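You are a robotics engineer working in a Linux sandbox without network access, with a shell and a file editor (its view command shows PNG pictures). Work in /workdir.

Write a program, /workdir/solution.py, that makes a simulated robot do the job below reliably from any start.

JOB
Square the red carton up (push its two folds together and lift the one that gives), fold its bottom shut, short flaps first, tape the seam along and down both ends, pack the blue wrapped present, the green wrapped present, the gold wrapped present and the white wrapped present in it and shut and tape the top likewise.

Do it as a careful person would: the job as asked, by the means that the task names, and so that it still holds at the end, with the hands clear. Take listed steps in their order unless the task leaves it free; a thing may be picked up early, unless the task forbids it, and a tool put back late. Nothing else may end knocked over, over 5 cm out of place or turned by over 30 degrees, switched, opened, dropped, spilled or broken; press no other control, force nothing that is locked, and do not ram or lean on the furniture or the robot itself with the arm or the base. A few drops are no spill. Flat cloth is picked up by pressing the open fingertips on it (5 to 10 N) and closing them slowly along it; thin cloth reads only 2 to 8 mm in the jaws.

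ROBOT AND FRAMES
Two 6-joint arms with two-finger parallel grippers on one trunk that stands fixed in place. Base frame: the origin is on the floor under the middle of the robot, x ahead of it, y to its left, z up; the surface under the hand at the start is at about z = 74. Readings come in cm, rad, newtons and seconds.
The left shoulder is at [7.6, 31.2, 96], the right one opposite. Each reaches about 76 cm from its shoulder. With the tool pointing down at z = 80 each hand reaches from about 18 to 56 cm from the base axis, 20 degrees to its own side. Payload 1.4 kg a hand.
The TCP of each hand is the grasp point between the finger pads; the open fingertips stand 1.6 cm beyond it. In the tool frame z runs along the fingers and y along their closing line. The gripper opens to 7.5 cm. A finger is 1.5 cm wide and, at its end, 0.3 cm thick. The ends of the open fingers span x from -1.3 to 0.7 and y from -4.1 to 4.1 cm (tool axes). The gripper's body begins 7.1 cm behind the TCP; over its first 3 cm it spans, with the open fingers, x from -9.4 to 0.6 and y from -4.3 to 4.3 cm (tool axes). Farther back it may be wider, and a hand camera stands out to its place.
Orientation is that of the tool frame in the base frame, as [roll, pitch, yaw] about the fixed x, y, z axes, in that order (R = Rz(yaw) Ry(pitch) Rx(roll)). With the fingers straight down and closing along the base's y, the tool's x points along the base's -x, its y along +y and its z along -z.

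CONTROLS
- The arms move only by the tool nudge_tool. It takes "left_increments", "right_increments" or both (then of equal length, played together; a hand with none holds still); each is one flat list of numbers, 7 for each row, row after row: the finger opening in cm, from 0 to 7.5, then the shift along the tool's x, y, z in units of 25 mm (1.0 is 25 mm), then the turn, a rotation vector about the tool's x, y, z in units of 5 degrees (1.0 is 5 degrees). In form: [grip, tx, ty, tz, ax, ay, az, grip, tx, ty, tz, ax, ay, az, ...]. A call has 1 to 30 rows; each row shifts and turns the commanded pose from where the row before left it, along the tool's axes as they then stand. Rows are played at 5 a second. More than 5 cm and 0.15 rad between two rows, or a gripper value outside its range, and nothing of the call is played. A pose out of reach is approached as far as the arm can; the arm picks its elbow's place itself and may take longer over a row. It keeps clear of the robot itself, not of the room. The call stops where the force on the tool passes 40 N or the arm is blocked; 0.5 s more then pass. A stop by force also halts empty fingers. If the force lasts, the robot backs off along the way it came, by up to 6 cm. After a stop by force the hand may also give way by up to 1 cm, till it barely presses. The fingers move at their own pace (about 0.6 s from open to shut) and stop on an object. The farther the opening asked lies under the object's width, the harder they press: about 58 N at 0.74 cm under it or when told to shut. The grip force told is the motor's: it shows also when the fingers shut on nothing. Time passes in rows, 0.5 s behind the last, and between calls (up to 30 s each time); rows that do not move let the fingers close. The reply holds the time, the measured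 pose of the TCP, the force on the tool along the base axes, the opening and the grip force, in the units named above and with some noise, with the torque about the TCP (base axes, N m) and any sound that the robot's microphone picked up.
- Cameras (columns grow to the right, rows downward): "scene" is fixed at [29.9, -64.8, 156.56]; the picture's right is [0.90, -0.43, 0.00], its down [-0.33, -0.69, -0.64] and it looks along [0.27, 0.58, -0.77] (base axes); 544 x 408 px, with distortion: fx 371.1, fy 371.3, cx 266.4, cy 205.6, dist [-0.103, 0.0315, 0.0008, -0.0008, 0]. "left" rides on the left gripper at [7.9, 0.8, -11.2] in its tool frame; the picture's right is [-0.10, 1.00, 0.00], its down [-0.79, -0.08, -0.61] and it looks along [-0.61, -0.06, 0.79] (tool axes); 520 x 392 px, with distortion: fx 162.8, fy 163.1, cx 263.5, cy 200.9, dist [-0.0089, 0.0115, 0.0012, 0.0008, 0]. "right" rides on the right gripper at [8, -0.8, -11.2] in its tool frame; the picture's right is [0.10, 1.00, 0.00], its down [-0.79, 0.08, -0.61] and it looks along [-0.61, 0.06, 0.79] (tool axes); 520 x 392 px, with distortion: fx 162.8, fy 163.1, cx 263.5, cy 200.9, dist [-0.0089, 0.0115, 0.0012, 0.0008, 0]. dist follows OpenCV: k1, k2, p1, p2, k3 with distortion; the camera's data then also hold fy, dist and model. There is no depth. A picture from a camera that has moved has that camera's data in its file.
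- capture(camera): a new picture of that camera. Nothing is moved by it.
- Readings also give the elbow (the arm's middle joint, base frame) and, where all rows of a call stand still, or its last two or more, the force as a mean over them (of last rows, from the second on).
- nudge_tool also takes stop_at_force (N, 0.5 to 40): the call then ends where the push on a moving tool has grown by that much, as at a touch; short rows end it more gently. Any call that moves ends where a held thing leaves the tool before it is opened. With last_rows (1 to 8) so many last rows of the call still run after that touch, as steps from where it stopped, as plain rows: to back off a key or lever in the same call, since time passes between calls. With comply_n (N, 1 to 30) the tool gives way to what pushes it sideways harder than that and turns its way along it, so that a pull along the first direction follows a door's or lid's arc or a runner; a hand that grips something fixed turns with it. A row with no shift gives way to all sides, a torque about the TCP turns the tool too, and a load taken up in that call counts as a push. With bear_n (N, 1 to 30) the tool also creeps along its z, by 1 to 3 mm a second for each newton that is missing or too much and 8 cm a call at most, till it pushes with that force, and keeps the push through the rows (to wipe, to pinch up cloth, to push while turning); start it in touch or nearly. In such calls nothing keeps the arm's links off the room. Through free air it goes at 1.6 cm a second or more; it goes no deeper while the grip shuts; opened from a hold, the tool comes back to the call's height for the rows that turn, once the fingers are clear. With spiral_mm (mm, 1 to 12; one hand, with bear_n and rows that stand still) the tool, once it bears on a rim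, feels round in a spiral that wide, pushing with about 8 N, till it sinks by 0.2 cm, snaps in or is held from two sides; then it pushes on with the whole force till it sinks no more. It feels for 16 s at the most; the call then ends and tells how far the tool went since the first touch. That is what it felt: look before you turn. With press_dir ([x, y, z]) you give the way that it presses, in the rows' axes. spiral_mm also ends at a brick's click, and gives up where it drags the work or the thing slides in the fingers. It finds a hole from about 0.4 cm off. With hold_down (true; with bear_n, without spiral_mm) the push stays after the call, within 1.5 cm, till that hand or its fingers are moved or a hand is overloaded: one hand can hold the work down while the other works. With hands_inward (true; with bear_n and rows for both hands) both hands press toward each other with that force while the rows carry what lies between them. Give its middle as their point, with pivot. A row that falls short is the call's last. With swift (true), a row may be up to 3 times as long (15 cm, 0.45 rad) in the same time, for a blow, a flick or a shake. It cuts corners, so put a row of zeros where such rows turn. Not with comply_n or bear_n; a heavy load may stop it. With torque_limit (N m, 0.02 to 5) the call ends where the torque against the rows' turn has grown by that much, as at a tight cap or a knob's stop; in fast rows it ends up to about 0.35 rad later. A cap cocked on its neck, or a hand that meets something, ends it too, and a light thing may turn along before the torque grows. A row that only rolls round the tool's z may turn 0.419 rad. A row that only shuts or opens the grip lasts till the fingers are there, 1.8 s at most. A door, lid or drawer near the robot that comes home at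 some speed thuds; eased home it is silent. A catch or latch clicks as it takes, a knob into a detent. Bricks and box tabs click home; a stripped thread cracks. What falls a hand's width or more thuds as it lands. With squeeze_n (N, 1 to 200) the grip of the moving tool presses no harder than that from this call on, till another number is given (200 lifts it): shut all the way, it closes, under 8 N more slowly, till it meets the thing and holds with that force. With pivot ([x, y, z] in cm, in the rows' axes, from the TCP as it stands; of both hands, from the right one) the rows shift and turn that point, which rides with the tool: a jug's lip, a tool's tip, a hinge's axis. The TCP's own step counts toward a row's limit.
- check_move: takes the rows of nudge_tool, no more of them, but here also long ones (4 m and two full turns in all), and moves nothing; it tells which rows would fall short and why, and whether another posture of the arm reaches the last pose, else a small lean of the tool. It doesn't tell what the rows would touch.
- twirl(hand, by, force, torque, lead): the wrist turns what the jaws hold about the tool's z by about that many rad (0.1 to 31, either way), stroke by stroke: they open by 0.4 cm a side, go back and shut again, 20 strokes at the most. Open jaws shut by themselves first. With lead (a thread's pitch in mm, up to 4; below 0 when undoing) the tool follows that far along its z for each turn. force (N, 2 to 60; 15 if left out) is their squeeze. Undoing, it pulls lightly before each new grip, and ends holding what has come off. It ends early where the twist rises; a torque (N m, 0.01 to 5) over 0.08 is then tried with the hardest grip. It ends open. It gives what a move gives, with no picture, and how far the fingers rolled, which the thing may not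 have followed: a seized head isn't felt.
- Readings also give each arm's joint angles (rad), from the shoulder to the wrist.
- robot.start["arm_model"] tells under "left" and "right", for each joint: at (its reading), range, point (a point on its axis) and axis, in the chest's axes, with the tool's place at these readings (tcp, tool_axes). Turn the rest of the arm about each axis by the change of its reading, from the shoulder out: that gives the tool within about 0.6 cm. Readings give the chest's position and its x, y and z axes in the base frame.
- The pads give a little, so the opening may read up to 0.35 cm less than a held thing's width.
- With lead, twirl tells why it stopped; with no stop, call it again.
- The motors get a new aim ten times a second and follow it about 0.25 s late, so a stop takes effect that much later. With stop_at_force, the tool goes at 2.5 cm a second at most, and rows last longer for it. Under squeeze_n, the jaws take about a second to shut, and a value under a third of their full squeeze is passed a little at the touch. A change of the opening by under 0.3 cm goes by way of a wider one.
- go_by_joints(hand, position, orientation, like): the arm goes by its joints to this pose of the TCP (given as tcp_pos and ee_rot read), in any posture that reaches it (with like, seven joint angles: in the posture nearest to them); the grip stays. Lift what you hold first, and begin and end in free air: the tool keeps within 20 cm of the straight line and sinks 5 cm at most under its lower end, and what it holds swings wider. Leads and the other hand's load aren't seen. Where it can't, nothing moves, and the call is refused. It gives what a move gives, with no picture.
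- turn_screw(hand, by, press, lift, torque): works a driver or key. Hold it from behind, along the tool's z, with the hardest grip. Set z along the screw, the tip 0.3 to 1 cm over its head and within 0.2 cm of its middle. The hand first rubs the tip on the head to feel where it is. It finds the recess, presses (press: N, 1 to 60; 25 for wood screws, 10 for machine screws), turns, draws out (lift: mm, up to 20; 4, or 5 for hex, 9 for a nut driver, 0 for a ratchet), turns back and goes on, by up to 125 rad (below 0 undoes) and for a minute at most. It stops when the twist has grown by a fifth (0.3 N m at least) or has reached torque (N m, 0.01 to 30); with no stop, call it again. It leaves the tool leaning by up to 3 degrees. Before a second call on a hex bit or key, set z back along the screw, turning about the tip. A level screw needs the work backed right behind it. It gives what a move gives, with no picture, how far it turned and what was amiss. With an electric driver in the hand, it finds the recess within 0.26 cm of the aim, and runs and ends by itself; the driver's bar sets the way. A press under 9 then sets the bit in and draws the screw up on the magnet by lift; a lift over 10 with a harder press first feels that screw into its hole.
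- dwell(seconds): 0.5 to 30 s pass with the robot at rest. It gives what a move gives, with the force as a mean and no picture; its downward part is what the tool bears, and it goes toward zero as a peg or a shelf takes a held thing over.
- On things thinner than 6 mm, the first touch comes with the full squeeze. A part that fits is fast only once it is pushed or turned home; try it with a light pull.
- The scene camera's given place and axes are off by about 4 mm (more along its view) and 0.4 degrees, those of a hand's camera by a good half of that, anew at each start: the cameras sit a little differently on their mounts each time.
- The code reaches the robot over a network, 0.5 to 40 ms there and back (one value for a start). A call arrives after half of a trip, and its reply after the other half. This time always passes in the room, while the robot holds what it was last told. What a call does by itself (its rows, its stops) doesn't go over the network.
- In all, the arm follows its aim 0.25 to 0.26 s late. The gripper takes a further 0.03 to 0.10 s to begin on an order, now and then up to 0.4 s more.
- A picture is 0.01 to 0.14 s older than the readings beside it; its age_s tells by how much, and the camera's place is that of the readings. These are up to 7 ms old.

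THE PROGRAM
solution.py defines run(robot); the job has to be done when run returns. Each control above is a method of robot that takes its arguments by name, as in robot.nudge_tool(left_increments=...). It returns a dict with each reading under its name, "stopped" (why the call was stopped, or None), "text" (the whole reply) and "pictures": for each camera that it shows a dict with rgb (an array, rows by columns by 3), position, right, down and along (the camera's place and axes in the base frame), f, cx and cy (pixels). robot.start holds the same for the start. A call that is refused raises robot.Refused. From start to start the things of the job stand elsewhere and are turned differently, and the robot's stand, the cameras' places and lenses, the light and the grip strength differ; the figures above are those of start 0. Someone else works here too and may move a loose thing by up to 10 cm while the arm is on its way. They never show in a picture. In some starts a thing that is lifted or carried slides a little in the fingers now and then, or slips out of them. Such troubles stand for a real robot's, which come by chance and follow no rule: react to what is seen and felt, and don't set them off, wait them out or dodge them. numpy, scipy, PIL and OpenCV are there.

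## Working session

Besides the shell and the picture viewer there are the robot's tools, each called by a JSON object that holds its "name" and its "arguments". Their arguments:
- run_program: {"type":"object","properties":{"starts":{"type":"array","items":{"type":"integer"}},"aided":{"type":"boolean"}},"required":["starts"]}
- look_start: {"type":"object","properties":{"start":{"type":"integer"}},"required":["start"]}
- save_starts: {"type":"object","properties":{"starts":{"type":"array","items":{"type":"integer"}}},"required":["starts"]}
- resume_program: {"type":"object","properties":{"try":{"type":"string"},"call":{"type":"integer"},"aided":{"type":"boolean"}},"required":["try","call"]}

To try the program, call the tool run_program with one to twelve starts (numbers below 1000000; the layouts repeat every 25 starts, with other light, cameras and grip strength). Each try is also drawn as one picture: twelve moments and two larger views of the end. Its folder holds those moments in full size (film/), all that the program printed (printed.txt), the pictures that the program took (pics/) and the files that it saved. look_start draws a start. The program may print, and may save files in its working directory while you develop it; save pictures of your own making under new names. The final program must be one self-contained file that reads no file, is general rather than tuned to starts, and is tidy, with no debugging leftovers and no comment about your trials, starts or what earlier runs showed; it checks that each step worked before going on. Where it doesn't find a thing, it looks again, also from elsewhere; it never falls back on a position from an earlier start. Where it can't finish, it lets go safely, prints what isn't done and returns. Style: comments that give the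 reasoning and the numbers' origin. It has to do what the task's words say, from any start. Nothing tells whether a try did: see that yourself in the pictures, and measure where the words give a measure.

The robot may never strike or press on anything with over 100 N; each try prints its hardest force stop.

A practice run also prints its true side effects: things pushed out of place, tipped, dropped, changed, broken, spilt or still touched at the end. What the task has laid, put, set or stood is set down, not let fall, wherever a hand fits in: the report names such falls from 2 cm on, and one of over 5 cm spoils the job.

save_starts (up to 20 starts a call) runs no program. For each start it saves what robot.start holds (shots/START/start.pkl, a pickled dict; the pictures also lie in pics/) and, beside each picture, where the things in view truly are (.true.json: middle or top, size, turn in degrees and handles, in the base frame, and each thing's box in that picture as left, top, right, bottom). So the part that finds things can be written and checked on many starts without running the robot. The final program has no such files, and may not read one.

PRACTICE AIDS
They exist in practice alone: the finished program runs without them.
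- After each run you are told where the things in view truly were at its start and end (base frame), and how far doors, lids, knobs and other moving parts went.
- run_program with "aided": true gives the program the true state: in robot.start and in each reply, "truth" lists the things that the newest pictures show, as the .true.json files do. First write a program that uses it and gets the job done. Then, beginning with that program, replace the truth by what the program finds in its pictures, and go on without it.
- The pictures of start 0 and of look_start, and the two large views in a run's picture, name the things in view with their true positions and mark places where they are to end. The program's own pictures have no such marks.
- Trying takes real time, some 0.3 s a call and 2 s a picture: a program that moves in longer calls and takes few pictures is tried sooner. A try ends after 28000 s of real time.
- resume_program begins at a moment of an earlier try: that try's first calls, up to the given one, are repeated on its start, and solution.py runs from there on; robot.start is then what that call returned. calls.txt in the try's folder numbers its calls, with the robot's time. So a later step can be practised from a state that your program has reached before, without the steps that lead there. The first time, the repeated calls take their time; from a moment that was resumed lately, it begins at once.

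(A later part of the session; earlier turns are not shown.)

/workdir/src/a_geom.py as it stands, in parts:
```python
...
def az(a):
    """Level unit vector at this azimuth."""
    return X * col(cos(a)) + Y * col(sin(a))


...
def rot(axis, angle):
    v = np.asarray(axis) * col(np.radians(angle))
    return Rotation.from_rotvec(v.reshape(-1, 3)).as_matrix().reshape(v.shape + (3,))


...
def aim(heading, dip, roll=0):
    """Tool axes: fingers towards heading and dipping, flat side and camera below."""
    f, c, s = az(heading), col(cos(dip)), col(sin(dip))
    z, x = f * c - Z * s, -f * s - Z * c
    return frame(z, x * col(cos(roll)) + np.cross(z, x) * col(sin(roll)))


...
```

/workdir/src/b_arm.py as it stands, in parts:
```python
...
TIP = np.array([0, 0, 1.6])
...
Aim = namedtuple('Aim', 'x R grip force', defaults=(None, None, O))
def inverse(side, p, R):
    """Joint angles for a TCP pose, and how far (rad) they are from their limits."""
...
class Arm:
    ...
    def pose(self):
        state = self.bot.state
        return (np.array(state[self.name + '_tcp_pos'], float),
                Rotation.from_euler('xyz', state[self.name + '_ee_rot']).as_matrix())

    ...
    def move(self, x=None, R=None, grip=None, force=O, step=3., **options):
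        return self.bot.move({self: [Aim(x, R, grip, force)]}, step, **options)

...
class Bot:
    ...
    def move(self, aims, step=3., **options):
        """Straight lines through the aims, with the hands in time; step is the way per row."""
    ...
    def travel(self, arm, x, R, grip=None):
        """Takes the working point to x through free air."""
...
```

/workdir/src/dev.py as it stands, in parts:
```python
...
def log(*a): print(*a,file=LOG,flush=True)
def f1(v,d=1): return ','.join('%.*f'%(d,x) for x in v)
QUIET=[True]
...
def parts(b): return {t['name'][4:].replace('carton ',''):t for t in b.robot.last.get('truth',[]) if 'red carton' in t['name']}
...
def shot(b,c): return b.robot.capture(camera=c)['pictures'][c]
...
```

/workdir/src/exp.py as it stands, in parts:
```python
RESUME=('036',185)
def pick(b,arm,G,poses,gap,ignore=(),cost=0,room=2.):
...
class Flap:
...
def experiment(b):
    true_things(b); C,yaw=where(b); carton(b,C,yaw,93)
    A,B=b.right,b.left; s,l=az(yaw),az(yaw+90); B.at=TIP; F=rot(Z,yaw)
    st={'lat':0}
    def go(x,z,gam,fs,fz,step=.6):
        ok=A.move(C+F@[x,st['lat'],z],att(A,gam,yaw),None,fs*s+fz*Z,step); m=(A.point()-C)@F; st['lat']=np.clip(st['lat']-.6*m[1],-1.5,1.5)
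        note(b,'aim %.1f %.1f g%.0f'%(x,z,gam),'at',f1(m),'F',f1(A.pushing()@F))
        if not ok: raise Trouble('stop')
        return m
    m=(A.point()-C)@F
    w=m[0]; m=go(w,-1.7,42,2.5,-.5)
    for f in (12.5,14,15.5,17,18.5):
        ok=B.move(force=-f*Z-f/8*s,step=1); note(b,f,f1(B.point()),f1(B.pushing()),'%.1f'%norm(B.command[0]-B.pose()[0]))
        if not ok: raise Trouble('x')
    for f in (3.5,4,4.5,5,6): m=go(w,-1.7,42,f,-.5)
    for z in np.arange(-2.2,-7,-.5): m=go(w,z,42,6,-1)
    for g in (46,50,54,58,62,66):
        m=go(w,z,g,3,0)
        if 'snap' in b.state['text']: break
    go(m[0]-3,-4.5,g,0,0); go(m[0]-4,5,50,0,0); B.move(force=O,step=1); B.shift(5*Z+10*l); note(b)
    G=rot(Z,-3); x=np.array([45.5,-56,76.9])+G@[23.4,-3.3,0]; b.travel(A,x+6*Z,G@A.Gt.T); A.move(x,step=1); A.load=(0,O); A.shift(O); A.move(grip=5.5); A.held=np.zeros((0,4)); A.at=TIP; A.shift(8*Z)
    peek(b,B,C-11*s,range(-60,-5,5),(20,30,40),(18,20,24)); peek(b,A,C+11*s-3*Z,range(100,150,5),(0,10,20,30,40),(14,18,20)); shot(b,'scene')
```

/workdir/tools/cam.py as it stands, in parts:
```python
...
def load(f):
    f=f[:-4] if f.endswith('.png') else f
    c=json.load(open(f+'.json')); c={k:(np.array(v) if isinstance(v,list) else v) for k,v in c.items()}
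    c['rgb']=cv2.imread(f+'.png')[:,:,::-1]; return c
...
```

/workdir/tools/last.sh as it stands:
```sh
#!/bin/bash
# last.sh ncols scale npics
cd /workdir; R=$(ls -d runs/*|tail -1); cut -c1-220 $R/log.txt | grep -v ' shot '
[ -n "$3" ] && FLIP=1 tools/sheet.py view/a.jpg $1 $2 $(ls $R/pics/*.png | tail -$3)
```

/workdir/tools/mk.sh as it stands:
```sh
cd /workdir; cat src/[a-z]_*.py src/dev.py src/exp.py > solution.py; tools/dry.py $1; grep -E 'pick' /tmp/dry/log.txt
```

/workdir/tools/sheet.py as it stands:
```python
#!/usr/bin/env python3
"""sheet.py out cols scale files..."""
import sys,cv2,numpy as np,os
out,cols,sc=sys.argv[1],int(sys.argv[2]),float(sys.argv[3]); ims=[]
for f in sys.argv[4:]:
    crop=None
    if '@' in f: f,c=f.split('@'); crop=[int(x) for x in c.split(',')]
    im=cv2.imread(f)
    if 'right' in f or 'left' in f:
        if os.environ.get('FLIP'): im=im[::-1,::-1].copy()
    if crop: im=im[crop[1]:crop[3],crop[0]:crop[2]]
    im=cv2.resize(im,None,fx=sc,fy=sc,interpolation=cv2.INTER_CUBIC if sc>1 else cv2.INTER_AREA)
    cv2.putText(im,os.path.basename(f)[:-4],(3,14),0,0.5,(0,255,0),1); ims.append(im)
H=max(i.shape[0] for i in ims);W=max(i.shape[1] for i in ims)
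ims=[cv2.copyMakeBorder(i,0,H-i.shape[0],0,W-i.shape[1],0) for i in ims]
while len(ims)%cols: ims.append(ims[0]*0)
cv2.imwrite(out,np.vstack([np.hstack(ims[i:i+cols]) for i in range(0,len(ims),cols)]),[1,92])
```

View /workdir/view/a.jpg

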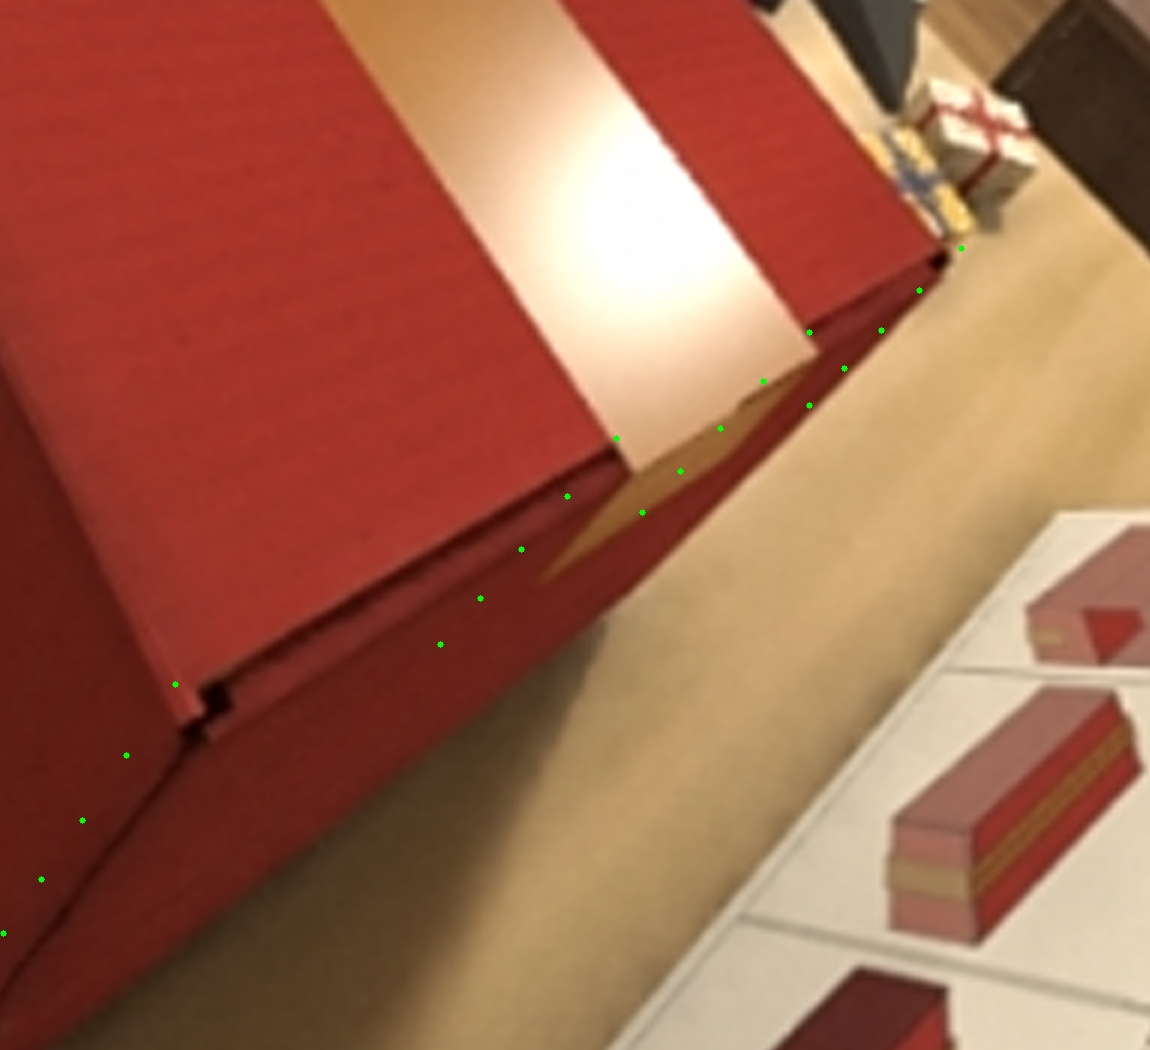

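```bash
cd /workdir; python3 - <<'E'
s=open('src/exp.py').read()
s=s.replace("RESUME=('036',185)","RESUME=('036',176)")
i=s.index("    w=m[0]; m=go(w,-1.7,42,2.5,-.5)"); j=s.index("    for g in (46,50,54,58,62,66)")
s=s[:i]+'''    x=C+6*l-2*s; b.travel(B,x+3*Z,aim(yaw-45,53),0); B.move(x+.3*Z,aim(yaw-45,56),force=-1*Z,step=1); B.move(force=-14*Z,step=1)
    h=m[2]
    for x in np.arange(-10,-15,-.5):
        m=go(x,h,42,0,-2.5)
        if m[2]<h-1.2: break
    w=-12; m=go(w,-1.5,42,2,-.5); w=m[0]; B.move(force=-14*Z-2.5*s,step=1)
    for f in (3.5,4,4.5,5,5.5): m=go(w,-1.7,42,f,-.5)
    for z in np.arange(-2.2,-6.5,-.5): m=go(w,z,42,5.5,-1); log(f1(np.degrees(inverse(-1,*A.command)[0]-inverse(-1,*A.pose())[0]),0))
'''+s[j:]
open('src/exp.py','w').write(s)
E
sh tools/mk.sh
```

```text
dry ok sim 55 cpu 1.5
pick left 0.30 [-60.  20.  18. -40. -45.]
pick right 0.14 [100.  40.  20. -40. -20.]
```

{"name": "resume_program", "arguments": {"try": "036_start21", "call": 176, "aided": true}}

```text
start 21: the program ran to its end; ended at 360 s after 38 calls; force stops 0; side effects: none; picture: runs/040_start21/film.png
truly, at the start (base frame, cm): red carton middle [41.6, -10.3, 74.2], turned -83.0 degrees; wrapped present middle [34.5, 11.7, 75.9], turned 43.0 degrees; red carton inside top [37.2, -10.9, 82.3], turned -83.0 degrees; wrapped present middle [40.6, 25.3, 76.0], turned 15.0 degrees; wrapped present middle [54.5, 6.0, 75.7], turned -2.0 degrees; wrapped present middle [54.7, 18.6, 76.0], turned 50.0 degrees; red carton left bottom flap middle [32.5, -8.4, 74.8], turned to 0.0 degrees (shut 90.0, open 0.0); red carton front bottom flap middle [32.5, -11.5, 74.2], turned to 0.0 degrees (shut 90.0, open 0.0); red carton left wall middle [41.2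, -7.3, 74.8], turned to 2.0 degrees (shut 90.0, open 0.0); red carton back bottom flap middle [34.5, -27.3, 75.1], turned to 0.0 degrees (shut 90.0, open 0.0); red carton back wall middle [43.6, -26.2, 75.1], turned to 178.0 degrees (shut 90.0, open 0.0); red carton left top flap middle [49.9, -6.3, 74.8], turned to 0.0 degrees (shut 90.0, open 0.0); red carton front top flap middle [50.6, -9.2, 74.2], turned to 0.0 degrees (shut 90.0, open 0.0); red carton back top flap middle [52.6, -25.1, 75.1], turned to 0.0 degrees (shut 90.0, open 0.0)
truly, at the end (base frame, cm): wrapped present middle [34.8, 13.7, 75.9], turned 39.0 degrees; red carton inside top [47.5, -19.3, 91.6], turned 172.0 degrees; wrapped present middle [40.6, 25.3, 76.0], turned 15.0 degrees; wrapped present middle [54.7, 18.6, 76.0], turned 50.0 degrees; red carton left bottom flap middle [54.6, -20.3, 91.8], turned to 89.9 degrees (shut 90.0, open 0.0); red carton left wall middle [58.6, -20.9, 87.1], turned to 90.3 degrees (shut 90.0, open 0.0); red carton right wall middle [36.5, -17.8, 87.1], turned to 90.3 degrees (shut 90.0, open 0.0); red carton back bottom flap middle [47.0, -23.4, 92.2], turned to 90.1 degrees (shut 90.0, open 0.0); red carton right bottom flap middle [40.5, -18.3, 91.8], turned to 89.9 degrees (shut 90.0, open 0.0); red carton front bottom flap middle [48.1, -15.2, 92.2], turned to 90.2 degrees (shut 90.0, open 0.0); red carton back wall middle [46.5, -27.4, 87.1], turned to 89.7 degrees (shut 90.0, open 0.0); red carton left top flap middle [58.6, -20.8, 78.4], turned to 1.0 degrees (shut 90.0, open 0.0); red carton right top flap middle [36.5, -17.8, 78.4], turned to -0.0 degrees (shut 90.0, open 0.0); red carton back top flap middle [46.5, -27.3, 78.0], turned to 1.5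 degrees (shut 90.0, open 0.0); carton leaflet middle [78.5, -18.0, 87.3], turned -98.0 degrees; blue tape gun middle [54.8, -54.9, 76.9], turned -5.0 degrees
truly, parts that move: red carton left bottom flap turns from 90 (shut) to 0 (open) degrees: 0 at the start, 0 to 89.9 on the way, 89.9 at the end; red carton front bottom flap turns from 90 (shut) to 0 (open) degrees: 0 at the start, 0 to 90.2 on the way, 90.2 at the end; red carton left wall turns from 90 (shut) to 0 (open) degrees: 2 at the start, 2 to 90.3 on the way, 90.3 at the end; red carton back bottom flap turns from 90 (shut) to 0 (open) degrees: 0 at the start, 0 to 90.3 on the way, 90.1 at the end; red carton back wall turns from 90 (shut) to 0 (open) degrees: 178 at the start, 89.7 to 178 on the way, 89.7 at the end; red carton left top flap turns from 90 (shut) to 0 (open) degrees: 0 at the start, 0 to 1 on the way, 1 at the end; red carton front top flap turns from 90 (shut) to 0 (open) degrees: 0 at the start, 0 to 1.7 on the way, 0.6 at the end; red carton back top flap turns from 90 (shut) to 0 (open) degrees: 0 at the start, 0 to 1.6 on the way, 1.5 at the end
```

```bash
cd /workdir; tools/last.sh 2 1.3 3 | sed 's/bb90 fb90.*//'
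```

```text
180 aim -10.0 1.0 g42 at -10.1,0.1,1.1 F 0.7,0.5,-3.2 B 48.5,-11.1,87.1/172/90 
181 aim -10.5 1.0 g42 at -10.7,0.0,1.0 F 1.0,0.8,-3.4 B 48.5,-11.1,87.1/172/90 
182 aim -11.0 1.0 g42 at -12.7,-0.0,-1.0 F -0.5,-1.3,0.2 B 48.5,-11.1,87.1/172/90 
183 aim -12.0 -1.5 g42 at -12.1,-0.4,-1.9 F 2.7,1.5,-1.0 B 48.5,-11.1,87.1/172/90 
185 aim -12.1 -1.7 g42 at -12.0,-0.1,-1.9 F 4.0,1.2,-1.0 B 48.5,-11.1,87.1/172/90 
186 aim -12.1 -1.7 g42 at -11.9,-0.2,-1.9 F 4.4,1.1,-1.0 B 48.5,-11.1,87.1/172/90 
187 aim -12.1 -1.7 g42 at -11.9,-0.1,-1.8 F 5.2,1.7,-1.3 B 48.5,-11.1,87.1/172/90 
   !! 188 ['heard: rip']
188 aim -12.1 -1.7 g42 at -11.8,-0.0,-1.9 F 5.0,1.1,-0.8 B 48.5,-11.1,87.1/172/90 
189 aim -12.1 -1.7 g42 at -11.8,-0.0,-1.9 F 5.3,1.1,-0.6 B 48.5,-11.1,87.1/172/90 
   !! 190 ['heard: rip']
190 aim -12.1 -2.2 g42 at -11.8,-0.0,-2.2 F 6.4,2.0,-2.1 B 48.5,-11.1,87.1/172/90 
-1,0,-2,-9,0,-4
191 aim -12.1 -2.7 g42 at -11.8,0.0,-2.7 F 5.9,1.6,-1.7 B 48.5,-11.1,87.1/172/90 
-1,0,-2,-9,1,-4
192 aim -12.1 -3.2 g42 at -11.8,-0.0,-3.2 F 6.6,2.1,-2.2 B 48.5,-11.1,87.1/172/90 
-1,0,-2,-10,1,-3
193 aim -12.1 -3.7 g42 at -11.8,0.1,-3.7 F 6.0,1.7,-1.8 B 48.5,-11.1,87.1/172/90 
-1,-0,-2,-9,0,-4
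   !! 194 ['heard: rip']
194 aim -12.1 -4.2 g42 at -11.8,0.1,-4.3 F 5.1,0.9,-0.9 B 48.5,-11.1,87.1/172/90 
-1,-0,-2,-9,0,-4
195 aim -12.1 -4.7 g42 at -11.8,0.1,-4.8 F 5.1,1.0,-0.9 B 48.5,-11.1,87.1/172/90 
-2,-0,-2,-9,0,-4
196 aim -12.1 -5.2 g42 at -11.8,0.0,-5.1 F 7.3,3.0,-3.0 B 48.5,-11.1,87.1/172/90 
-2,1,-2,-9,0,-4
197 aim -12.1 -5.7 g42 at -11.8,-0.1,-5.6 F 8.3,3.6,-3.8 B 48.5,-11.1,87.1/172/90 
-1,0,-2,-10,1,-4
198 aim -12.1 -6.2 g42 at -11.8,-0.1,-6.0 F 8.8,4.0,-4.3 B 48.5,-11.1,87.1/172/90 
-1,0,-2,-10,1,-4
199 aim -12.1 -6.2 g46 at -11.9,0.3,-6.4 F 1.4,-0.9,1.4 B 48.5,-11.1,87.1/172/90 
   !! 200 ['heard: snap']
200 aim -12.1 -6.2 g50 at -12.0,0.2,-6.2 F 2.5,0.2,0.2 B 48.6,-11.1,87.1/172/90 
201 aim -15.0 -4.5 g50 at -15.5,0.1,-5.1 F -0.4,-0.5,1.1 B 48.5,-11.1,87.1/172/90 
202 aim -16.0 5.0 g50 at -16.4,0.2,4.6 F -0.4,-0.4,0.6 B 48.5,-11.1,87.1/172/90 
204 B 48.6,-11.2,87.1/172/90 
pick left 0.30 [-60.  20.  18. -40. -45.]
pick right 0.14 [100.  40.  20. -40. -20.]
```

View /workdir/view/a.jpg

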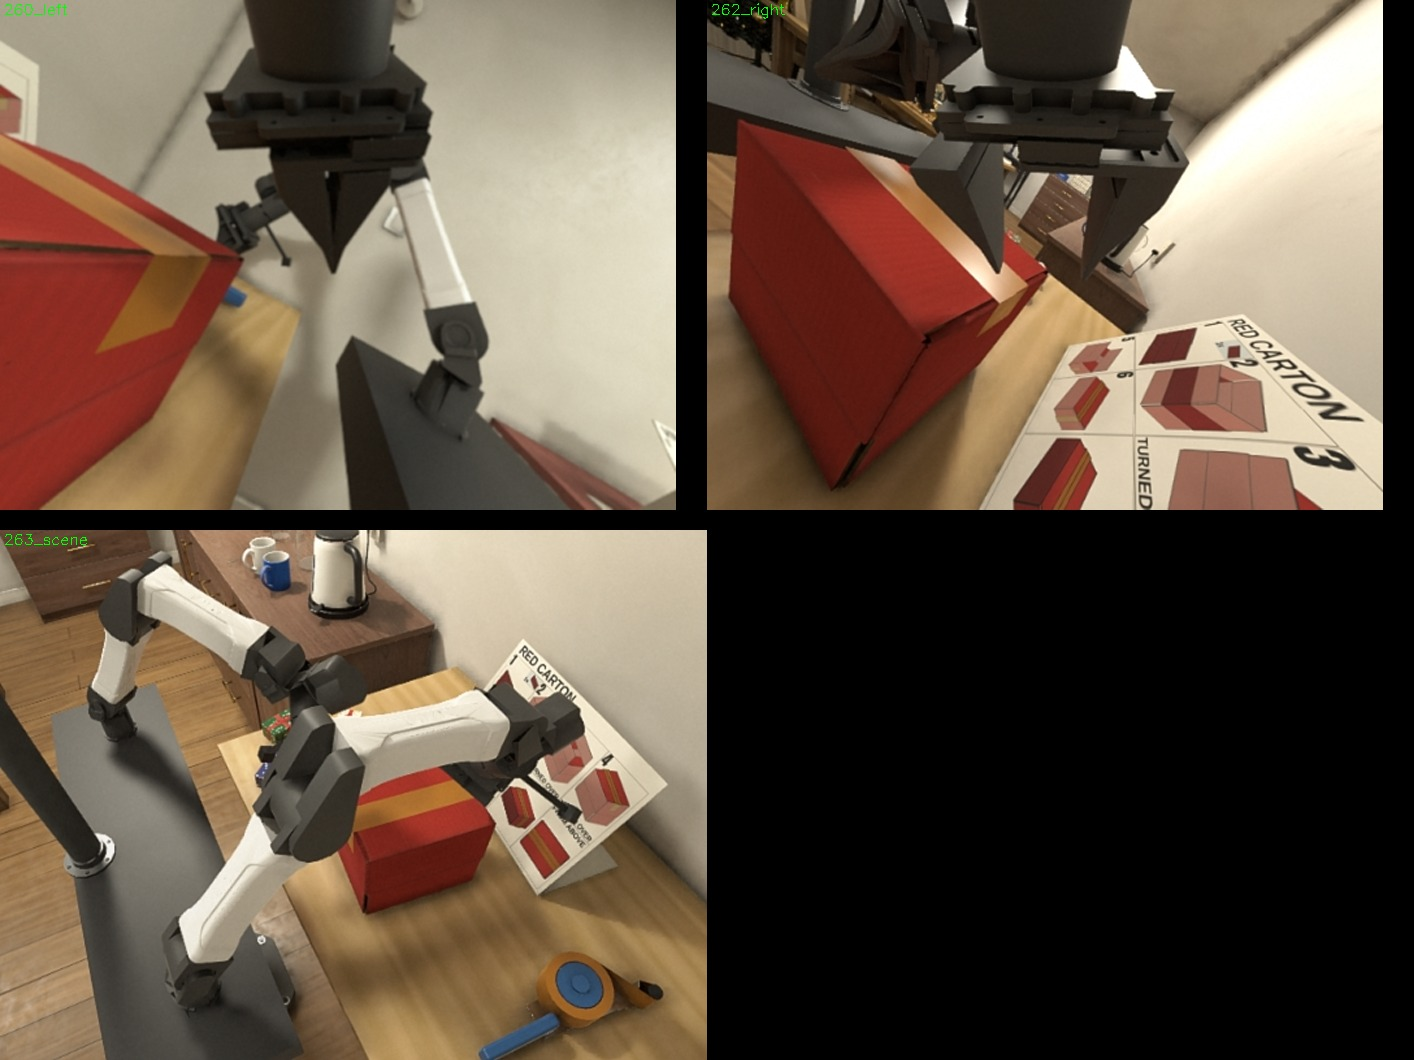

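View /workdir/start0/pics/000_left.png

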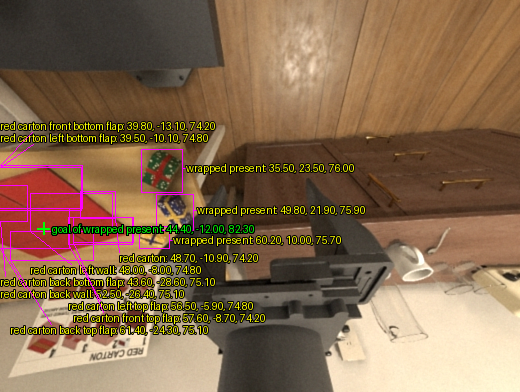

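```bash
cd /workdir; python3 tools/lay.py; python3 - <<'E'
import json,glob,pickle,numpy as np
for s in range(25):
    T={}
    for f in glob.glob('shots/%d/pics/*.true.json'%s):
        for t in json.load(open(f))['things']: T[t['name'][:14]+str((t.get('size') or [0])[0])]=t
    c=json.load(open('shots/%d/pics/000_scene.json'%s)); st=pickle.load(open('shots/%d/start.pkl'%s,'rb'))
    g=lambda n:[('%.0f,%.0f,%.1f/%.0f'%(*t['centre'],t['yaw'])) for k,t in T.items() if t['name']==n]
    print(s,g('red carton'),g('blue tape gun'),g('carton leaflet'),np.round(c['position']),np.round(st['left_tcp_pos']),np.round(st['right_tcp_pos']))
print([t for t in T.values() if 'leaflet' in t['name'] or 'gun' in t['name']])
E
```

```text
0 ['49,-11,74.2/-76'] [] [] [ 30. -65. 157.] [ 26.  47. 102.] [ 31. -13. 101.]
1 ['50,-23,74.2/-78'] ['60,-58,76.9/-5'] [] [ 11.  42. 167.] [29. 42. 95.] [ 36. -30.  95.]
2 ['41,-21,74.2/-91'] [] [] [ 18.  68. 195.] [29. 42. 98.] [ 31. -25. 102.]
3 ['48,-27,74.2/-70'] [] [] [ 25. -82. 151.] [38. 44. 95.] [ 31. -24. 103.]
4 ['43,-11,74.2/-72'] [] [] [ 47. -61. 157.] [ 30.  16. 100.] [ 26. -10. 100.]
5 ['45,-28,74.2/13'] [] [] [  1.  43. 168.] [30. 39. 95.] [ 36. -34.  95.]
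6 [] [] [] [ 28. -70. 156.] [34. 51. 95.] [ 30. -15. 102.]
7 ['35,-18,74.2/-93'] [] [] [  3. -69. 146.] [28. 43. 99.] [ 30. -15.  99.]
8 [] [] [] [  3. 167. 196.] [31. 12. 95.] [ 35. -17.  95.]
9 ['43,-4,74.2/-49'] ['52,-36,76.9/-15'] [] [ 12. 103. 156.] [33. 22. 98.] [33. -8. 95.]
10 ['49,-10,74.2/-87'] [] [] [ 39. -57. 162.] [36. 17. 95.] [ 30. -14.  95.]
11 ['43,-13,74.2/-87'] [] [] [ 41. -69. 151.] [32. 11. 95.] [ 30. -15.  99.]
12 ['36,-21,74.2/33'] [] [] [ 30. -71. 161.] [29. 42. 95.] [ 37. -22.  95.]
13 [] [] [] [ 17. -68. 144.] [27. 44. 98.] [ 31. -13. 100.]
14 ['47,-12,74.2/-80'] [] [] [ 24. -65. 158.] [31. 13. 95.] [ 31. -13. 100.]
15 ['49,-12,74.2/-60'] [] [] [ 49. -67. 152.] [33. 52. 95.] [ 31. -13. 101.]
16 ['43,-20,74.2/-78'] [] [] [ -3.  38. 162.] [ 28.  43. 101.] [ 32. -22. 100.]
17 [] [] [] [ 30. -63. 161.] [33.  8. 96.] [ 36. -17.  95.]
18 [] [] [] [  3.  71. 198.] [28. 44. 99.] [ 33. -22.  95.]
19 [] [] [] [ 23. -82. 150.] [27.  2. 95.] [ 33. -27. 101.]
20 ['50,-25,74.2/-82'] [] [] [ 16.  46. 165.] [30. 40. 98.] [ 33. -22.  95.]
21 ['42,-10,74.2/-83'] [] [] [ 16. -60. 155.] [31. 11. 95.] [ 31. -12.  95.]
22 ['50,-12,74.2/-90'] [] [] [ 30. -71. 155.] [26. 47. 95.] [ 30. -15. 100.]
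23 ['43,-9,74.2/-83'] [] ['76,-12,87.3/-96'] [-40. 215. 228.] [35. 18. 95.] [32. -9. 95.]
24 ['40,-21,74.2/-77'] [] [] [-15. -65. 137.] [29. 41. 99.] [ 30. -26. 102.]
[]
```

View /workdir/view/a.jpg

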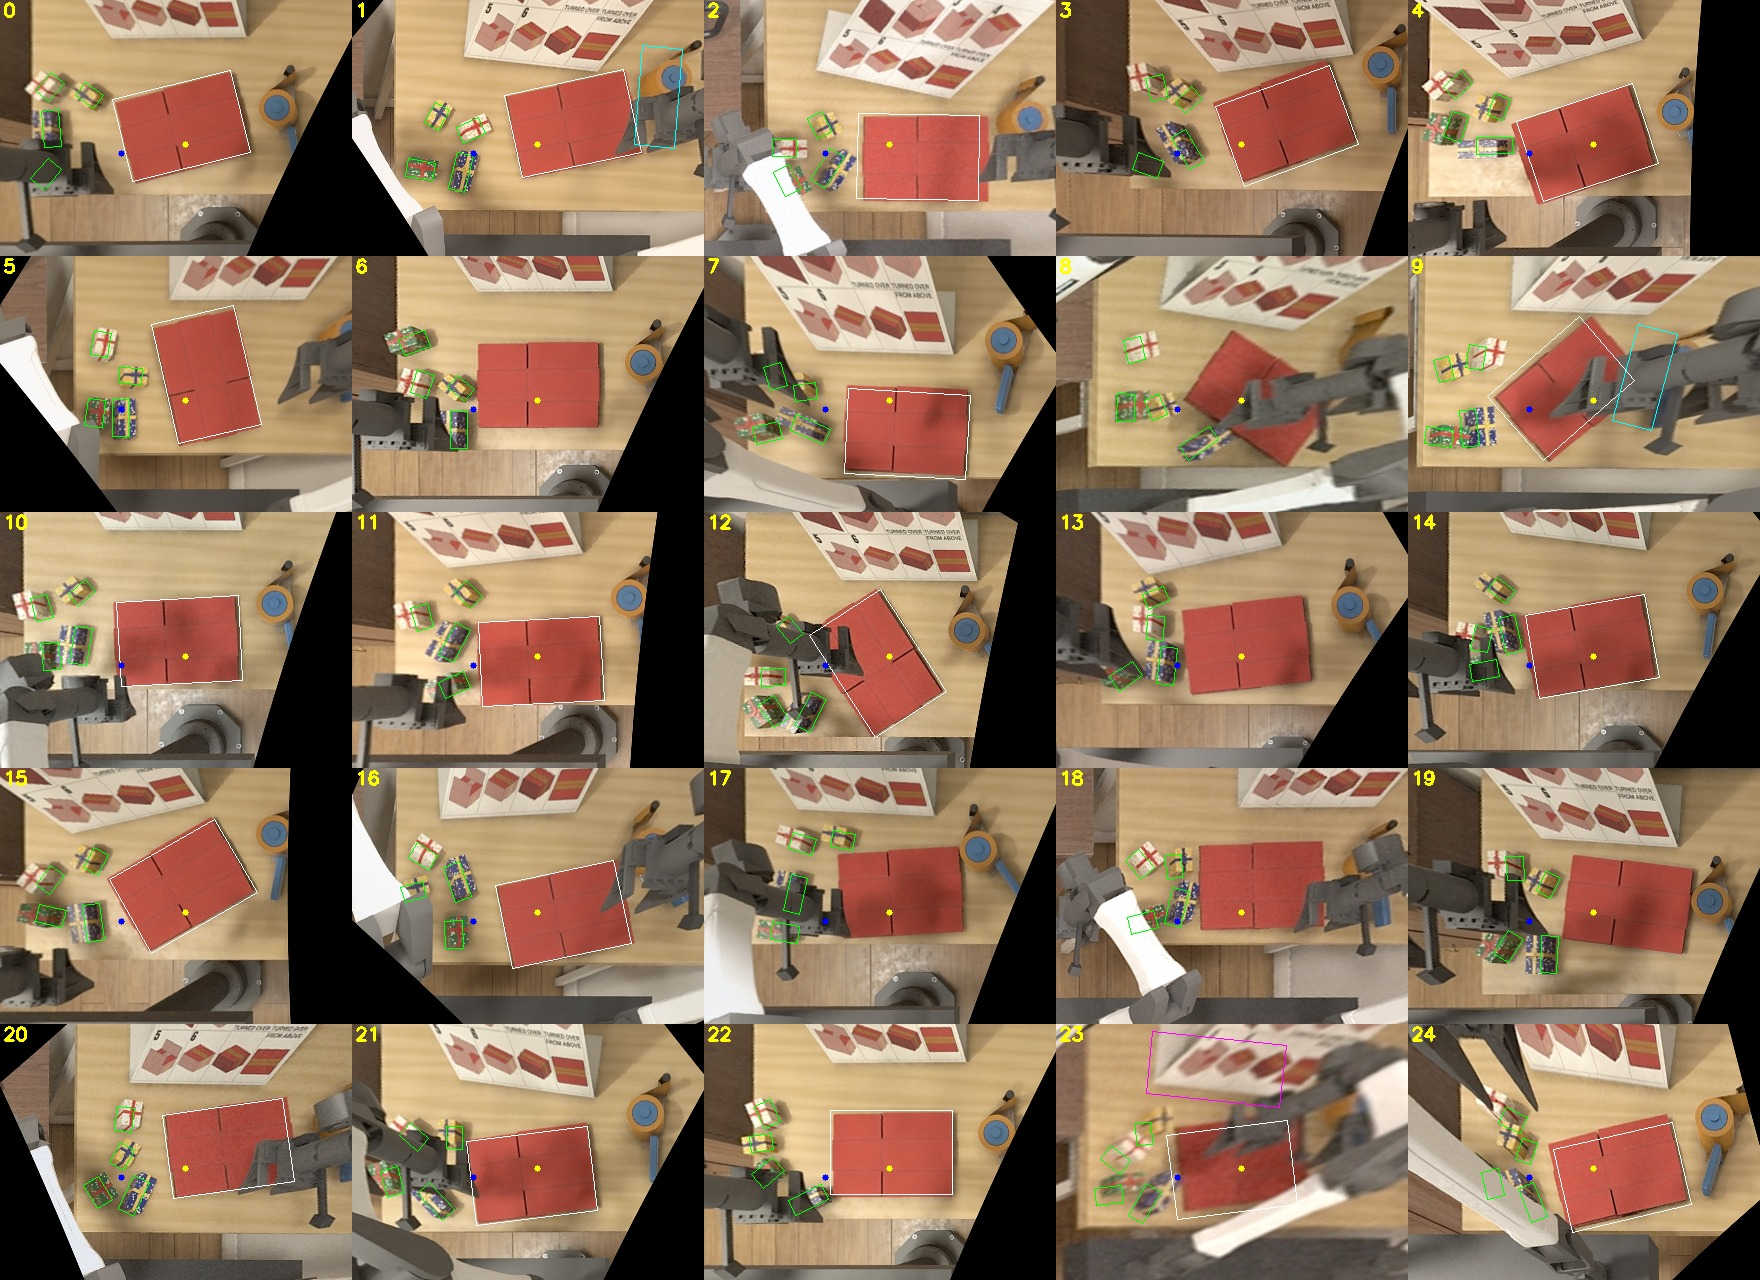

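```bash
cd /workdir; cut -c1-170 runs/017_start21/log.txt | grep -v shot | head -32; ls runs/040_start21 runs/040_start21/pics | head -20; cat runs/040_start21/pics/260_left.json | head -c 700
```

```text
P 13 off -0.7954400240218338 0.16391299353773547
13 70 R e -0.1,0.4,0.1 F -1.9,0.1
    B ('41.4,-10.5,74.4', -84.0, 1) lw72
14 75 R e 0.2,-0.1,-0.2 F -1.4,-1.7
    B ('41.5,-10.5,74.3', -83.0, 0) lw80
15 88 R e 0.1,0.1,-0.6 F -0.5,-2.8
    B ('41.5,-10.5,74.3', -83.0, 1) lw94
18 100 R e -0.1,-0.2,-0.8 F 0.1,-1.7
    B ('41.5,-10.5,74.2', -83.0, 0) lw105
19 112 R e -0.1,-0.3,-1.0 F 0.2,-1.0
    B ('41.5,-10.5,74.2', -83.0, 0) lt2 lw117
20 124 R e -0.3,-0.4,-0.9 F -0.4,-1.1
    B ('40.8,-10.2,74.2', -87.0, 0) lt2 lw128
21 136 R e 0.0,-0.4,-0.2 F -2.0,-3.8
    B ('40.3,-9.4,74.2', -90.0, 0) fb1 lt3 lw135
22 148 R e 0.7,0.0,2.2 F -6.8,-12.0
    B ('40.7,-7.0,74.2', -89.0, 0) fb1 lb2 lt3 lw135
23 150 R e 0.8,0.1,2.6 F -7.4,-13.5
    B ('40.8,-6.6,74.2', -89.0, 0) fb1 lb2 lt3 lw135
24 135 R e -0.4,0.6,0.1 F 3.2,0.7
    B ('40.2,-7.8,74.2', -90.0, 0) fb1 lb1 lt1 lw130
25 120 R e -0.4,0.4,-0.3 F 3.1,2.3
    B ('40.2,-7.8,74.2', -90.0, 0) fb1 lb1 lt1 lw124
26 105 R e -0.0,0.2,0.1 F 0.5,0.2
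    B ('40.2,-7.8,74.2', -90.0, 0) fb1 lb1 lt1 lw93
27 90 R e -0.1,0.2,0.1 F 0.4,0.3
    B ('40.2,-7.8,74.2', -90.0, 0) fb1 lb1 lt1 lw86
29 80 R e -0.1,0.3,0.0 F 0.9,0.8
    B ('40.2,-7.8,74.2', -90.0, 0) fb1 lb1 lt1 lw86 rw86
30 70 R e -0.1,0.3,-0.1 F 1.0,1.3
    B ('40.2,-7.8,74.2', -90.0, 0) fb1 lb1 lt1 lw86 rw86
31 off R e -0.0,0.3,-0.1 F 0.8,1.0
runs/040_start21:
calls.txt
film
film.png
log.txt
pics
printed.txt
rec.pkl
solution.py

runs/040_start21/pics:
260_left.json
260_left.png
262_right.json
262_right.png
263_scene.json
263_scene.png
{"position": [28.85, -3.01, 97.64], "right": [0.8469, -0.0402, -0.5302], "down": [0.5311, 0.0151, 0.8471], "along": [-0.0261, -0.9991, 0.0342], "f": 162.8, "cx": 263.5, "cy": 200.9, "fy": 163.1, "dist": [-0.0089, 0.0115, 0.0012, 0.0008, 0], "model": "radial", "age_s": 0.025}
```

```bash
cd /workdir; python3 - <<'E'
s=open('src/exp.py').read()
open('old/exp_tape.py','w').write(s)
open('src/exp.py','w').write('''RESUME=(None,0)
def experiment(b):
    A,B=b.right,b.left; A.at=B.at=TIP
    b.move({A:[Aim(np.array([32,-24,102]),aim(0,88),0)],B:[Aim(np.array([32,20,102]),aim(0,88),0)]})
    T={}
    for c in ('scene','left','right'): shot(b,c); T.update(parts(b))
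    b.move({A:[Aim(np.array([34,-42,100]),aim(20,80),0)],B:[Aim(np.array([34,36,100]),aim(-25,80),0)]})
    for c in ('scene','left','right'): shot(b,c); T.update(parts(b))
    log(list(T))
    if 'carton' in T: c=T['carton']; e=az(c['yaw']); C=np.array(c['centre'])+8*e; y0=c['yaw']
    else: return
    C[2]=75.3; d=az(-90) ; P={B:C-9*d-2*X,A:C+9*d-2*X}; R={B:aim(-55,68),A:aim(30,78)}
    for a in (A,B): b.travel(a,P[a]+3*Z,R[a])
    QUIET[0]=False
    b.move({a:[Aim(P[a],force=-1*Z)] for a in P},1); b.move({a:[Aim(force=-4*Z)] for a in P},1)
    for t in (-5,-10,-15,-20):
        b.move({a:[Aim(C+rot(Z,t)@(P[a]-C),force=-4*Z)] for a in P},.5)
    for t in (2,4):
        b.move({a:[Aim(C+rot(Z,-20)@(P[a]-C)-t*X,force=-4*Z)] for a in P},.5)
    shot(b,'scene')
''')
E
sh tools/mk.sh 5
```

```text
  line 428 for a in (A,B): b.travel(a,P[a]+3*Z,R[a])
  line 333 raise Trouble('the %s hand cannot reach %s' % (arm.name, np.round(x)))
 Trouble('the left hand cannot reach [ 51. -18.  78.]')
```

{"name": "run_program", "arguments": {"starts": [5,12,23], "aided": true}}

```text
start 5: the program ran to its end; ended at 6 s after 10 calls; force stops 0; side effects: none; picture: runs/041_start5/film.png
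truly, at the start (base frame, cm): red carton middle [45.2, -28.3, 74.2], turned 13.0 degrees; wrapped present middle [39.5, 0.1, 75.9], turned 180.0 degrees; red carton inside top [46.2, -32.6, 82.3], turned 13.0 degrees; wrapped present middle [41.0, 8.2, 76.0], turned -7.0 degrees; wrapped present middle [52.5, -2.9, 75.7], turned -92.0 degrees; wrapped present middle [62.5, 6.4, 76.0], turned 169.0 degrees; red carton left wall middle [42.3, -29.0, 74.8], turned to 2.0 degrees (shut 90.0, open 0.0); red carton left bottom flap middle [44.3, -37.5, 74.8], turned to 0.0 degrees (shut 90.0, open 0.0); red carton front bottom flap middle [47.3, -37.2, 74.2], turned to 0.0 degrees (shut 90.0, open 0.0); red carton left top flap middle [40.3, -20.4, 74.8], turned to 0.0 degrees (shut 90.0, open 0.0); red carton front top flap middle [43.2, -19.4, 74.2], turned to 0.0 degrees (shut 90.0, open 0.0); red carton back wall middle [60.8, -24.6, 75.1], turned to 178.0 degrees (shut 90.0, open 0.0); red carton back bottom flap middle [62.9, -33.5, 75.1], turned to 0.0 degrees (shut 90.0, open 0.0); red carton back top flap middle [58.7, -15.8, 75.1], turned to 0.0 degrees (shut 90.0, open 0.0); red carton right top flap middle [61.8, -15.5, 74.5], turned to -0.0 degrees (shut 90.0, open 0.0); kettle switch middle [68.8, 41.3, 85.8], turned to 0.0 degrees (shut 0.0, open 14.0)
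truly, at the end (base frame, cm): wrapped present middle [39.5, 0.1, 75.9], turned 180.0 degrees; red carton inside top [46.2, -32.6, 82.3], turned 13.0 degrees; wrapped present middle [41.0, 8.2, 76.0], turned -7.0 degrees; wrapped present middle [52.5, -2.9, 75.7], turned -92.0 degrees; wrapped present middle [62.5, 6.4, 76.0], turned 169.0 degrees; red carton front bottom flap middle [47.3, -37.2, 74.2], turned to 0.0 degrees (shut 90.0, open 0.0); red carton left bottom flap middle [44.3, -37.5, 74.8], turned to 0.0 degrees (shut 90.0, open 0.0); red carton left wall middle [42.3, -29.0, 74.8], turned to 2.0 degrees (shut 90.0, open 0.0); red carton back bottom flap middle [62.9, -33.5, 75.1], turned to 0.0 degrees (shut 90.0, open 0.0); red carton back wall middle [60.8, -24.6, 75.1], turned to 178.0 degrees (shut 90.0, open 0.0); red carton front top flap middle [43.2, -19.4, 74.2], turned to 0.0 degrees (shut 90.0, open 0.0); red carton left top flap middle [40.3, -20.4, 74.8], turned to 0.0 degrees (shut 90.0, open 0.0); red carton back top flap middle [58.7, -15.8, 75.1], turned to 0.0 degrees (shut 90.0, open 0.0); red carton right top flap middle [61.8, -15.5, 74.5], turned to -0.0 degrees (shut 90.0, open 0.0); blue tape gun middle [60.1, -67.0, 76.9], turned -3.0 degrees; carton leaflet middle [87.4, -36.2, 87.3], turned -90.0 degrees
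truly, parts that move: red carton left wall turns from 90 (shut) to 0 (open) degrees: 2 at the start, 2 to 2 on the way, 2 at the end; red carton left bottom flap turns from 90 (shut) to 0 (open) degrees: 0 at the start, 0 to 0 on the way, 0 at the end; red carton front bottom flap turns from 90 (shut) to 0 (open) degrees: 0 at the start, 0 to 0 on the way, 0 at the end; red carton left top flap turns from 90 (shut) to 0 (open) degrees: 0 at the start, 0 to 0 on the way, 0 at the end; red carton front top flap turns from 90 (shut) to 0 (open) degrees: 0 at the start, 0 to 0 on the way, 0 at the end; red carton back wall turns from 90 (shut) to 0 (open) degrees: 178 at the start, 178 to 178 on the way, 178 at the end; red carton back bottom flap turns from 90 (shut) to 0 (open) degrees: 0 at the start, 0 to 0 on the way, 0 at the end; red carton back top flap turns from 90 (shut) to 0 (open) degrees: 0 at the start, 0 to 0 on the way, 0 at the end

start 12: the program crashed; ended at 12 s after 11 calls; force stops 0; side effects: gift carton back top is still touched; picture: runs/041_start12/film.png
truly, at the start (base frame, cm): red carton middle [36.0, -20.7, 74.2], turned 33.0 degrees; wrapped present middle [27.4, 4.7, 75.9], turned -28.0 degrees; red carton inside top [38.4, -24.5, 82.3], turned 33.0 degrees; wrapped present middle [27.6, 16.2, 76.0], turned 33.0 degrees; wrapped present middle [53.2, 11.2, 75.7], turned -141.0 degrees; wrapped present middle [38.3, 16.3, 76.0], turned -89.0 degrees; red carton left wall middle [33.5, -22.4, 74.8], turned to 2.0 degrees (shut 90.0, open 0.0); red carton left bottom flap middle [38.2, -29.7, 74.8], turned to 0.0 degrees (shut 90.0, open 0.0); red carton front bottom flap middle [41.0, -28.4, 74.2], turned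 to 0.0 degrees (shut 90.0, open 0.0); red carton left top flap middle [28.7, -15.1, 74.8], turned to 0.0 degrees (shut 90.0, open 0.0); red carton front top flap middle [31.0, -13.1, 74.2], turned to 0.0 degrees (shut 90.0, open 0.0); red carton back wall middle [49.4, -12.0, 75.1], turned to 178.0 degrees (shut 90.0, open 0.0); red carton back bottom flap middle [54.4, -19.6, 75.1], turned to 0.0 degrees (shut 90.0, open 0.0); red carton back top flap middle [44.3, -4.3, 75.1], turned to 0.0 degrees (shut 90.0, open 0.0); red carton right top flap middle [47.1, -3.0, 74.5], turned to -0.0 degrees (shut 90.0, open 0.0); kettle switch middle [58.8, 51.3, 85.8], turned to 0.0 degrees (shut 0.0, open 14.0)
truly, at the end (base frame, cm): red carton middle [36.0, -20.7, 74.2], turned 33.0 degrees; wrapped present middle [27.4, 4.7, 75.9], turned -28.0 degrees; red carton inside top [38.4, -24.5, 82.3], turned 33.0 degrees; wrapped present middle [27.6, 16.2, 76.0], turned 33.0 degrees; wrapped present middle [53.2, 11.2, 75.7], turned -141.0 degrees; wrapped present middle [38.3, 16.3, 76.0], turned -89.0 degrees; red carton front bottom flap middle [41.0, -28.4, 74.2], turned to 0.0 degrees (shut 90.0, open 0.0); red carton left bottom flap middle [38.2, -29.7, 74.8], turned to 0.0 degrees (shut 90.0, open 0.0); red carton back top flap middle [44.4, -4.3, 75.1], turned to 0.5 degrees (shut 90.0, open 0.0); red carton left wall middle [33.5, -22.4, 74.8], turned to 2.0 degrees (shut 90.0, open 0.0); red carton right top flap middle [47.1, -3.0, 74.4], turned to -0.1 degrees (shut 90.0, open 0.0); red carton front top flap middle [31.0, -13.1, 74.2], turned to 0.0 degrees (shut 90.0, open 0.0); red carton back wall middle [49.4, -12.0, 75.1], turned to 178.0 degrees (shut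 90.0, open 0.0); red carton left top flap middle [28.7, -15.1, 74.8], turned to 0.0 degrees (shut 90.0, open 0.0); red carton back bottom flap middle [54.4, -19.6, 75.1], turned to 0.0 degrees (shut 90.0, open 0.0); blue tape gun middle [49.2, -49.2, 76.9], turned 32.0 degrees
truly, parts that move: red carton left wall turns from 90 (shut) to 0 (open) degrees: 2 at the start, 2 to 2 on the way, 2 at the end; red carton left bottom flap turns from 90 (shut) to 0 (open) degrees: 0 at the start, 0 to 0 on the way, 0 at the end; red carton front bottom flap turns from 90 (shut) to 0 (open) degrees: 0 at the start, 0 to 0 on the way, 0 at the end; red carton left top flap turns from 90 (shut) to 0 (open) degrees: 0 at the start, 0 to 0 on the way, 0 at the end; red carton front top flap turns from 90 (shut) to 0 (open) degrees: 0 at the start, 0 to 0 on the way, 0 at the end; red carton back wall turns from 90 (shut) to 0 (open) degrees: 178 at the start, 178 to 178 on the way, 178 at the end; red carton back bottom flap turns from 90 (shut) to 0 (open) degrees: 0 at the start, 0 to 0 on the way, 0 at the end; red carton back top flap turns from 90 (shut) to 0 (open) degrees: 0 at the start, 0 to 0.5 on the way, 0.5 at the end
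Traceback (most recent call last):
  File "solution.py", line 411, in run
    try: experiment(b)
         ~~~~~~~~~~^^^
  File "solution.py", line 430, in experiment
    b.move({a:[Aim(P[a],force=-1*Z)] for a in P},1); b.move({a:[Aim(force=-4*Z)] for a in P},1)
                                                                ~~~^^^^^^^^^^^^
TypeError: Aim.__new__() missing 1 required positional argument: 'x'

start 23: the program crashed; ended at 11 s after 11 calls; force stops 0; side effects: gift carton back is still touched; gift carton left is still touched; picture: runs/041_start23/film.png
truly, at the start (base frame, cm): red carton middle [43.3, -9.2, 74.2], turned -83.0 degrees; wrapped present middle [33.8, 10.3, 75.9], turned -31.0 degrees; red carton inside top [38.9, -9.8, 82.3], turned -83.0 degrees; wrapped present middle [36.4, 21.5, 76.0], turned -84.0 degrees; wrapped present middle [55.6, 10.6, 75.7], turned -178.0 degrees; wrapped present middle [47.5, 19.4, 76.0], turned 54.0 degrees; red carton left bottom flap middle [34.3, -7.4, 74.8], turned to 0.0 degrees (shut 90.0, open 0.0); red carton front bottom flap middle [34.3, -10.4, 74.2], turned to 0.0 degrees (shut 90.0, open 0.0); red carton left wall middle [42.9, -6.3, 74.8], turned to 2.0 degrees (shut 90.0, open 0.0); red carton back bottom flap middle [36.3, -26.3, 75.1], turned to 0.0 degrees (shut 90.0, open 0.0); red carton left top flap middle [51.6, -5.1, 74.8], turned to 0.0 degrees (shut 90.0, open 0.0); red carton back wall middle [45.4, -25.1, 75.1], turned to 178.0 degrees (shut 90.0, open 0.0); red carton front top flap middle [52.4, -8.1, 74.2], turned to 0.0 degrees (shut 90.0, open 0.0); red carton back top flap middle [54.4, -23.9, 75.1], turned to 0.0 degrees (shut 90.0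, open 0.0); carton leaflet middle [75.8, -12.1, 87.3], turned -96.0 degrees
truly, at the end (base frame, cm): red carton middle [43.3, -9.2, 74.2], turned -83.0 degrees; wrapped present middle [33.8, 10.3, 75.9], turned -31.0 degrees; red carton inside top [38.9, -9.8, 82.3], turned -83.0 degrees; wrapped present middle [36.4, 21.5, 76.0], turned -84.0 degrees; wrapped present middle [55.6, 10.6, 75.7], turned -178.0 degrees; wrapped present middle [47.5, 19.4, 76.0], turned 54.0 degrees; red carton left wall middle [42.9, -6.3, 74.8], turned to 2.0 degrees (shut 90.0, open 0.0); red carton back wall middle [45.4, -25.1, 75.1], turned to 178.0 degrees (shut 90.0, open 0.0); red carton back bottom flap middle [36.3, -26.3, 75.1], turned to 0.0 degrees (shut 90.0, open 0.0); red carton left bottom flap middle [34.3, -7.4, 74.8], turned to 0.0 degrees (shut 90.0, open 0.0); red carton front bottom flap middle [34.3, -10.4, 74.2], turned to 0.0 degrees (shut 90.0, open 0.0); red carton left top flap middle [51.6, -5.1, 74.8], turned to 0.0 degrees (shut 90.0, open 0.0); red carton front top flap middle [52.4, -8.1, 74.2], turned to 0.0 degrees (shut 90.0, open 0.0); red carton back top flap middle [54.4, -23.9, 75.1], turned to 0.0 degrees (shut 90.0, open 0.0); blue tape gun middle [55.1, -48.8, 76.9], turned 6.0 degrees; carton leaflet middle [75.8, -12.1, 87.3], turned -96.0 degrees
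truly, parts that move: red carton left bottom flap turns from 90 (shut) to 0 (open) degrees: 0 at the start, 0 to 0 on the way, 0 at the end; red carton front bottom flap turns from 90 (shut) to 0 (open) degrees: 0 at the start, 0 to 0 on the way, 0 at the end; red carton left wall turns from 90 (shut) to 0 (open) degrees: 2 at the start, 2 to 2 on the way, 2 at the end; red carton back bottom flap turns from 90 (shut) to 0 (open) degrees: 0 at the start, 0 to 0 on the way, 0 at the end; red carton left top flap turns from 90 (shut) to 0 (open) degrees: 0 at the start, 0 to 0 on the way, 0 at the end; red carton back wall turns from 90 (shut) to 0 (open) degrees: 178 at the start, 178 to 178 on the way, 178 at the end; red carton front top flap turns from 90 (shut) to 0 (open) degrees: 0 at the start, 0 to 0 on the way, 0 at the end; red carton back top flap turns from 90 (shut) to 0 (open) degrees: 0 at the start, 0 to 0 on the way, 0 at the end
Traceback (most recent call last):
  File "solution.py", line 411, in run
    try: experiment(b)
         ~~~~~~~~~~^^^
  File "solution.py", line 430, in experiment
    b.move({a:[Aim(P[a],force=-1*Z)] for a in P},1); b.move({a:[Aim(force=-4*Z)] for a in P},1)
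                                                                ~~~^^^^^^^^^^^^
TypeError: Aim.__new__() missing 1 required positional argument: 'x'
```

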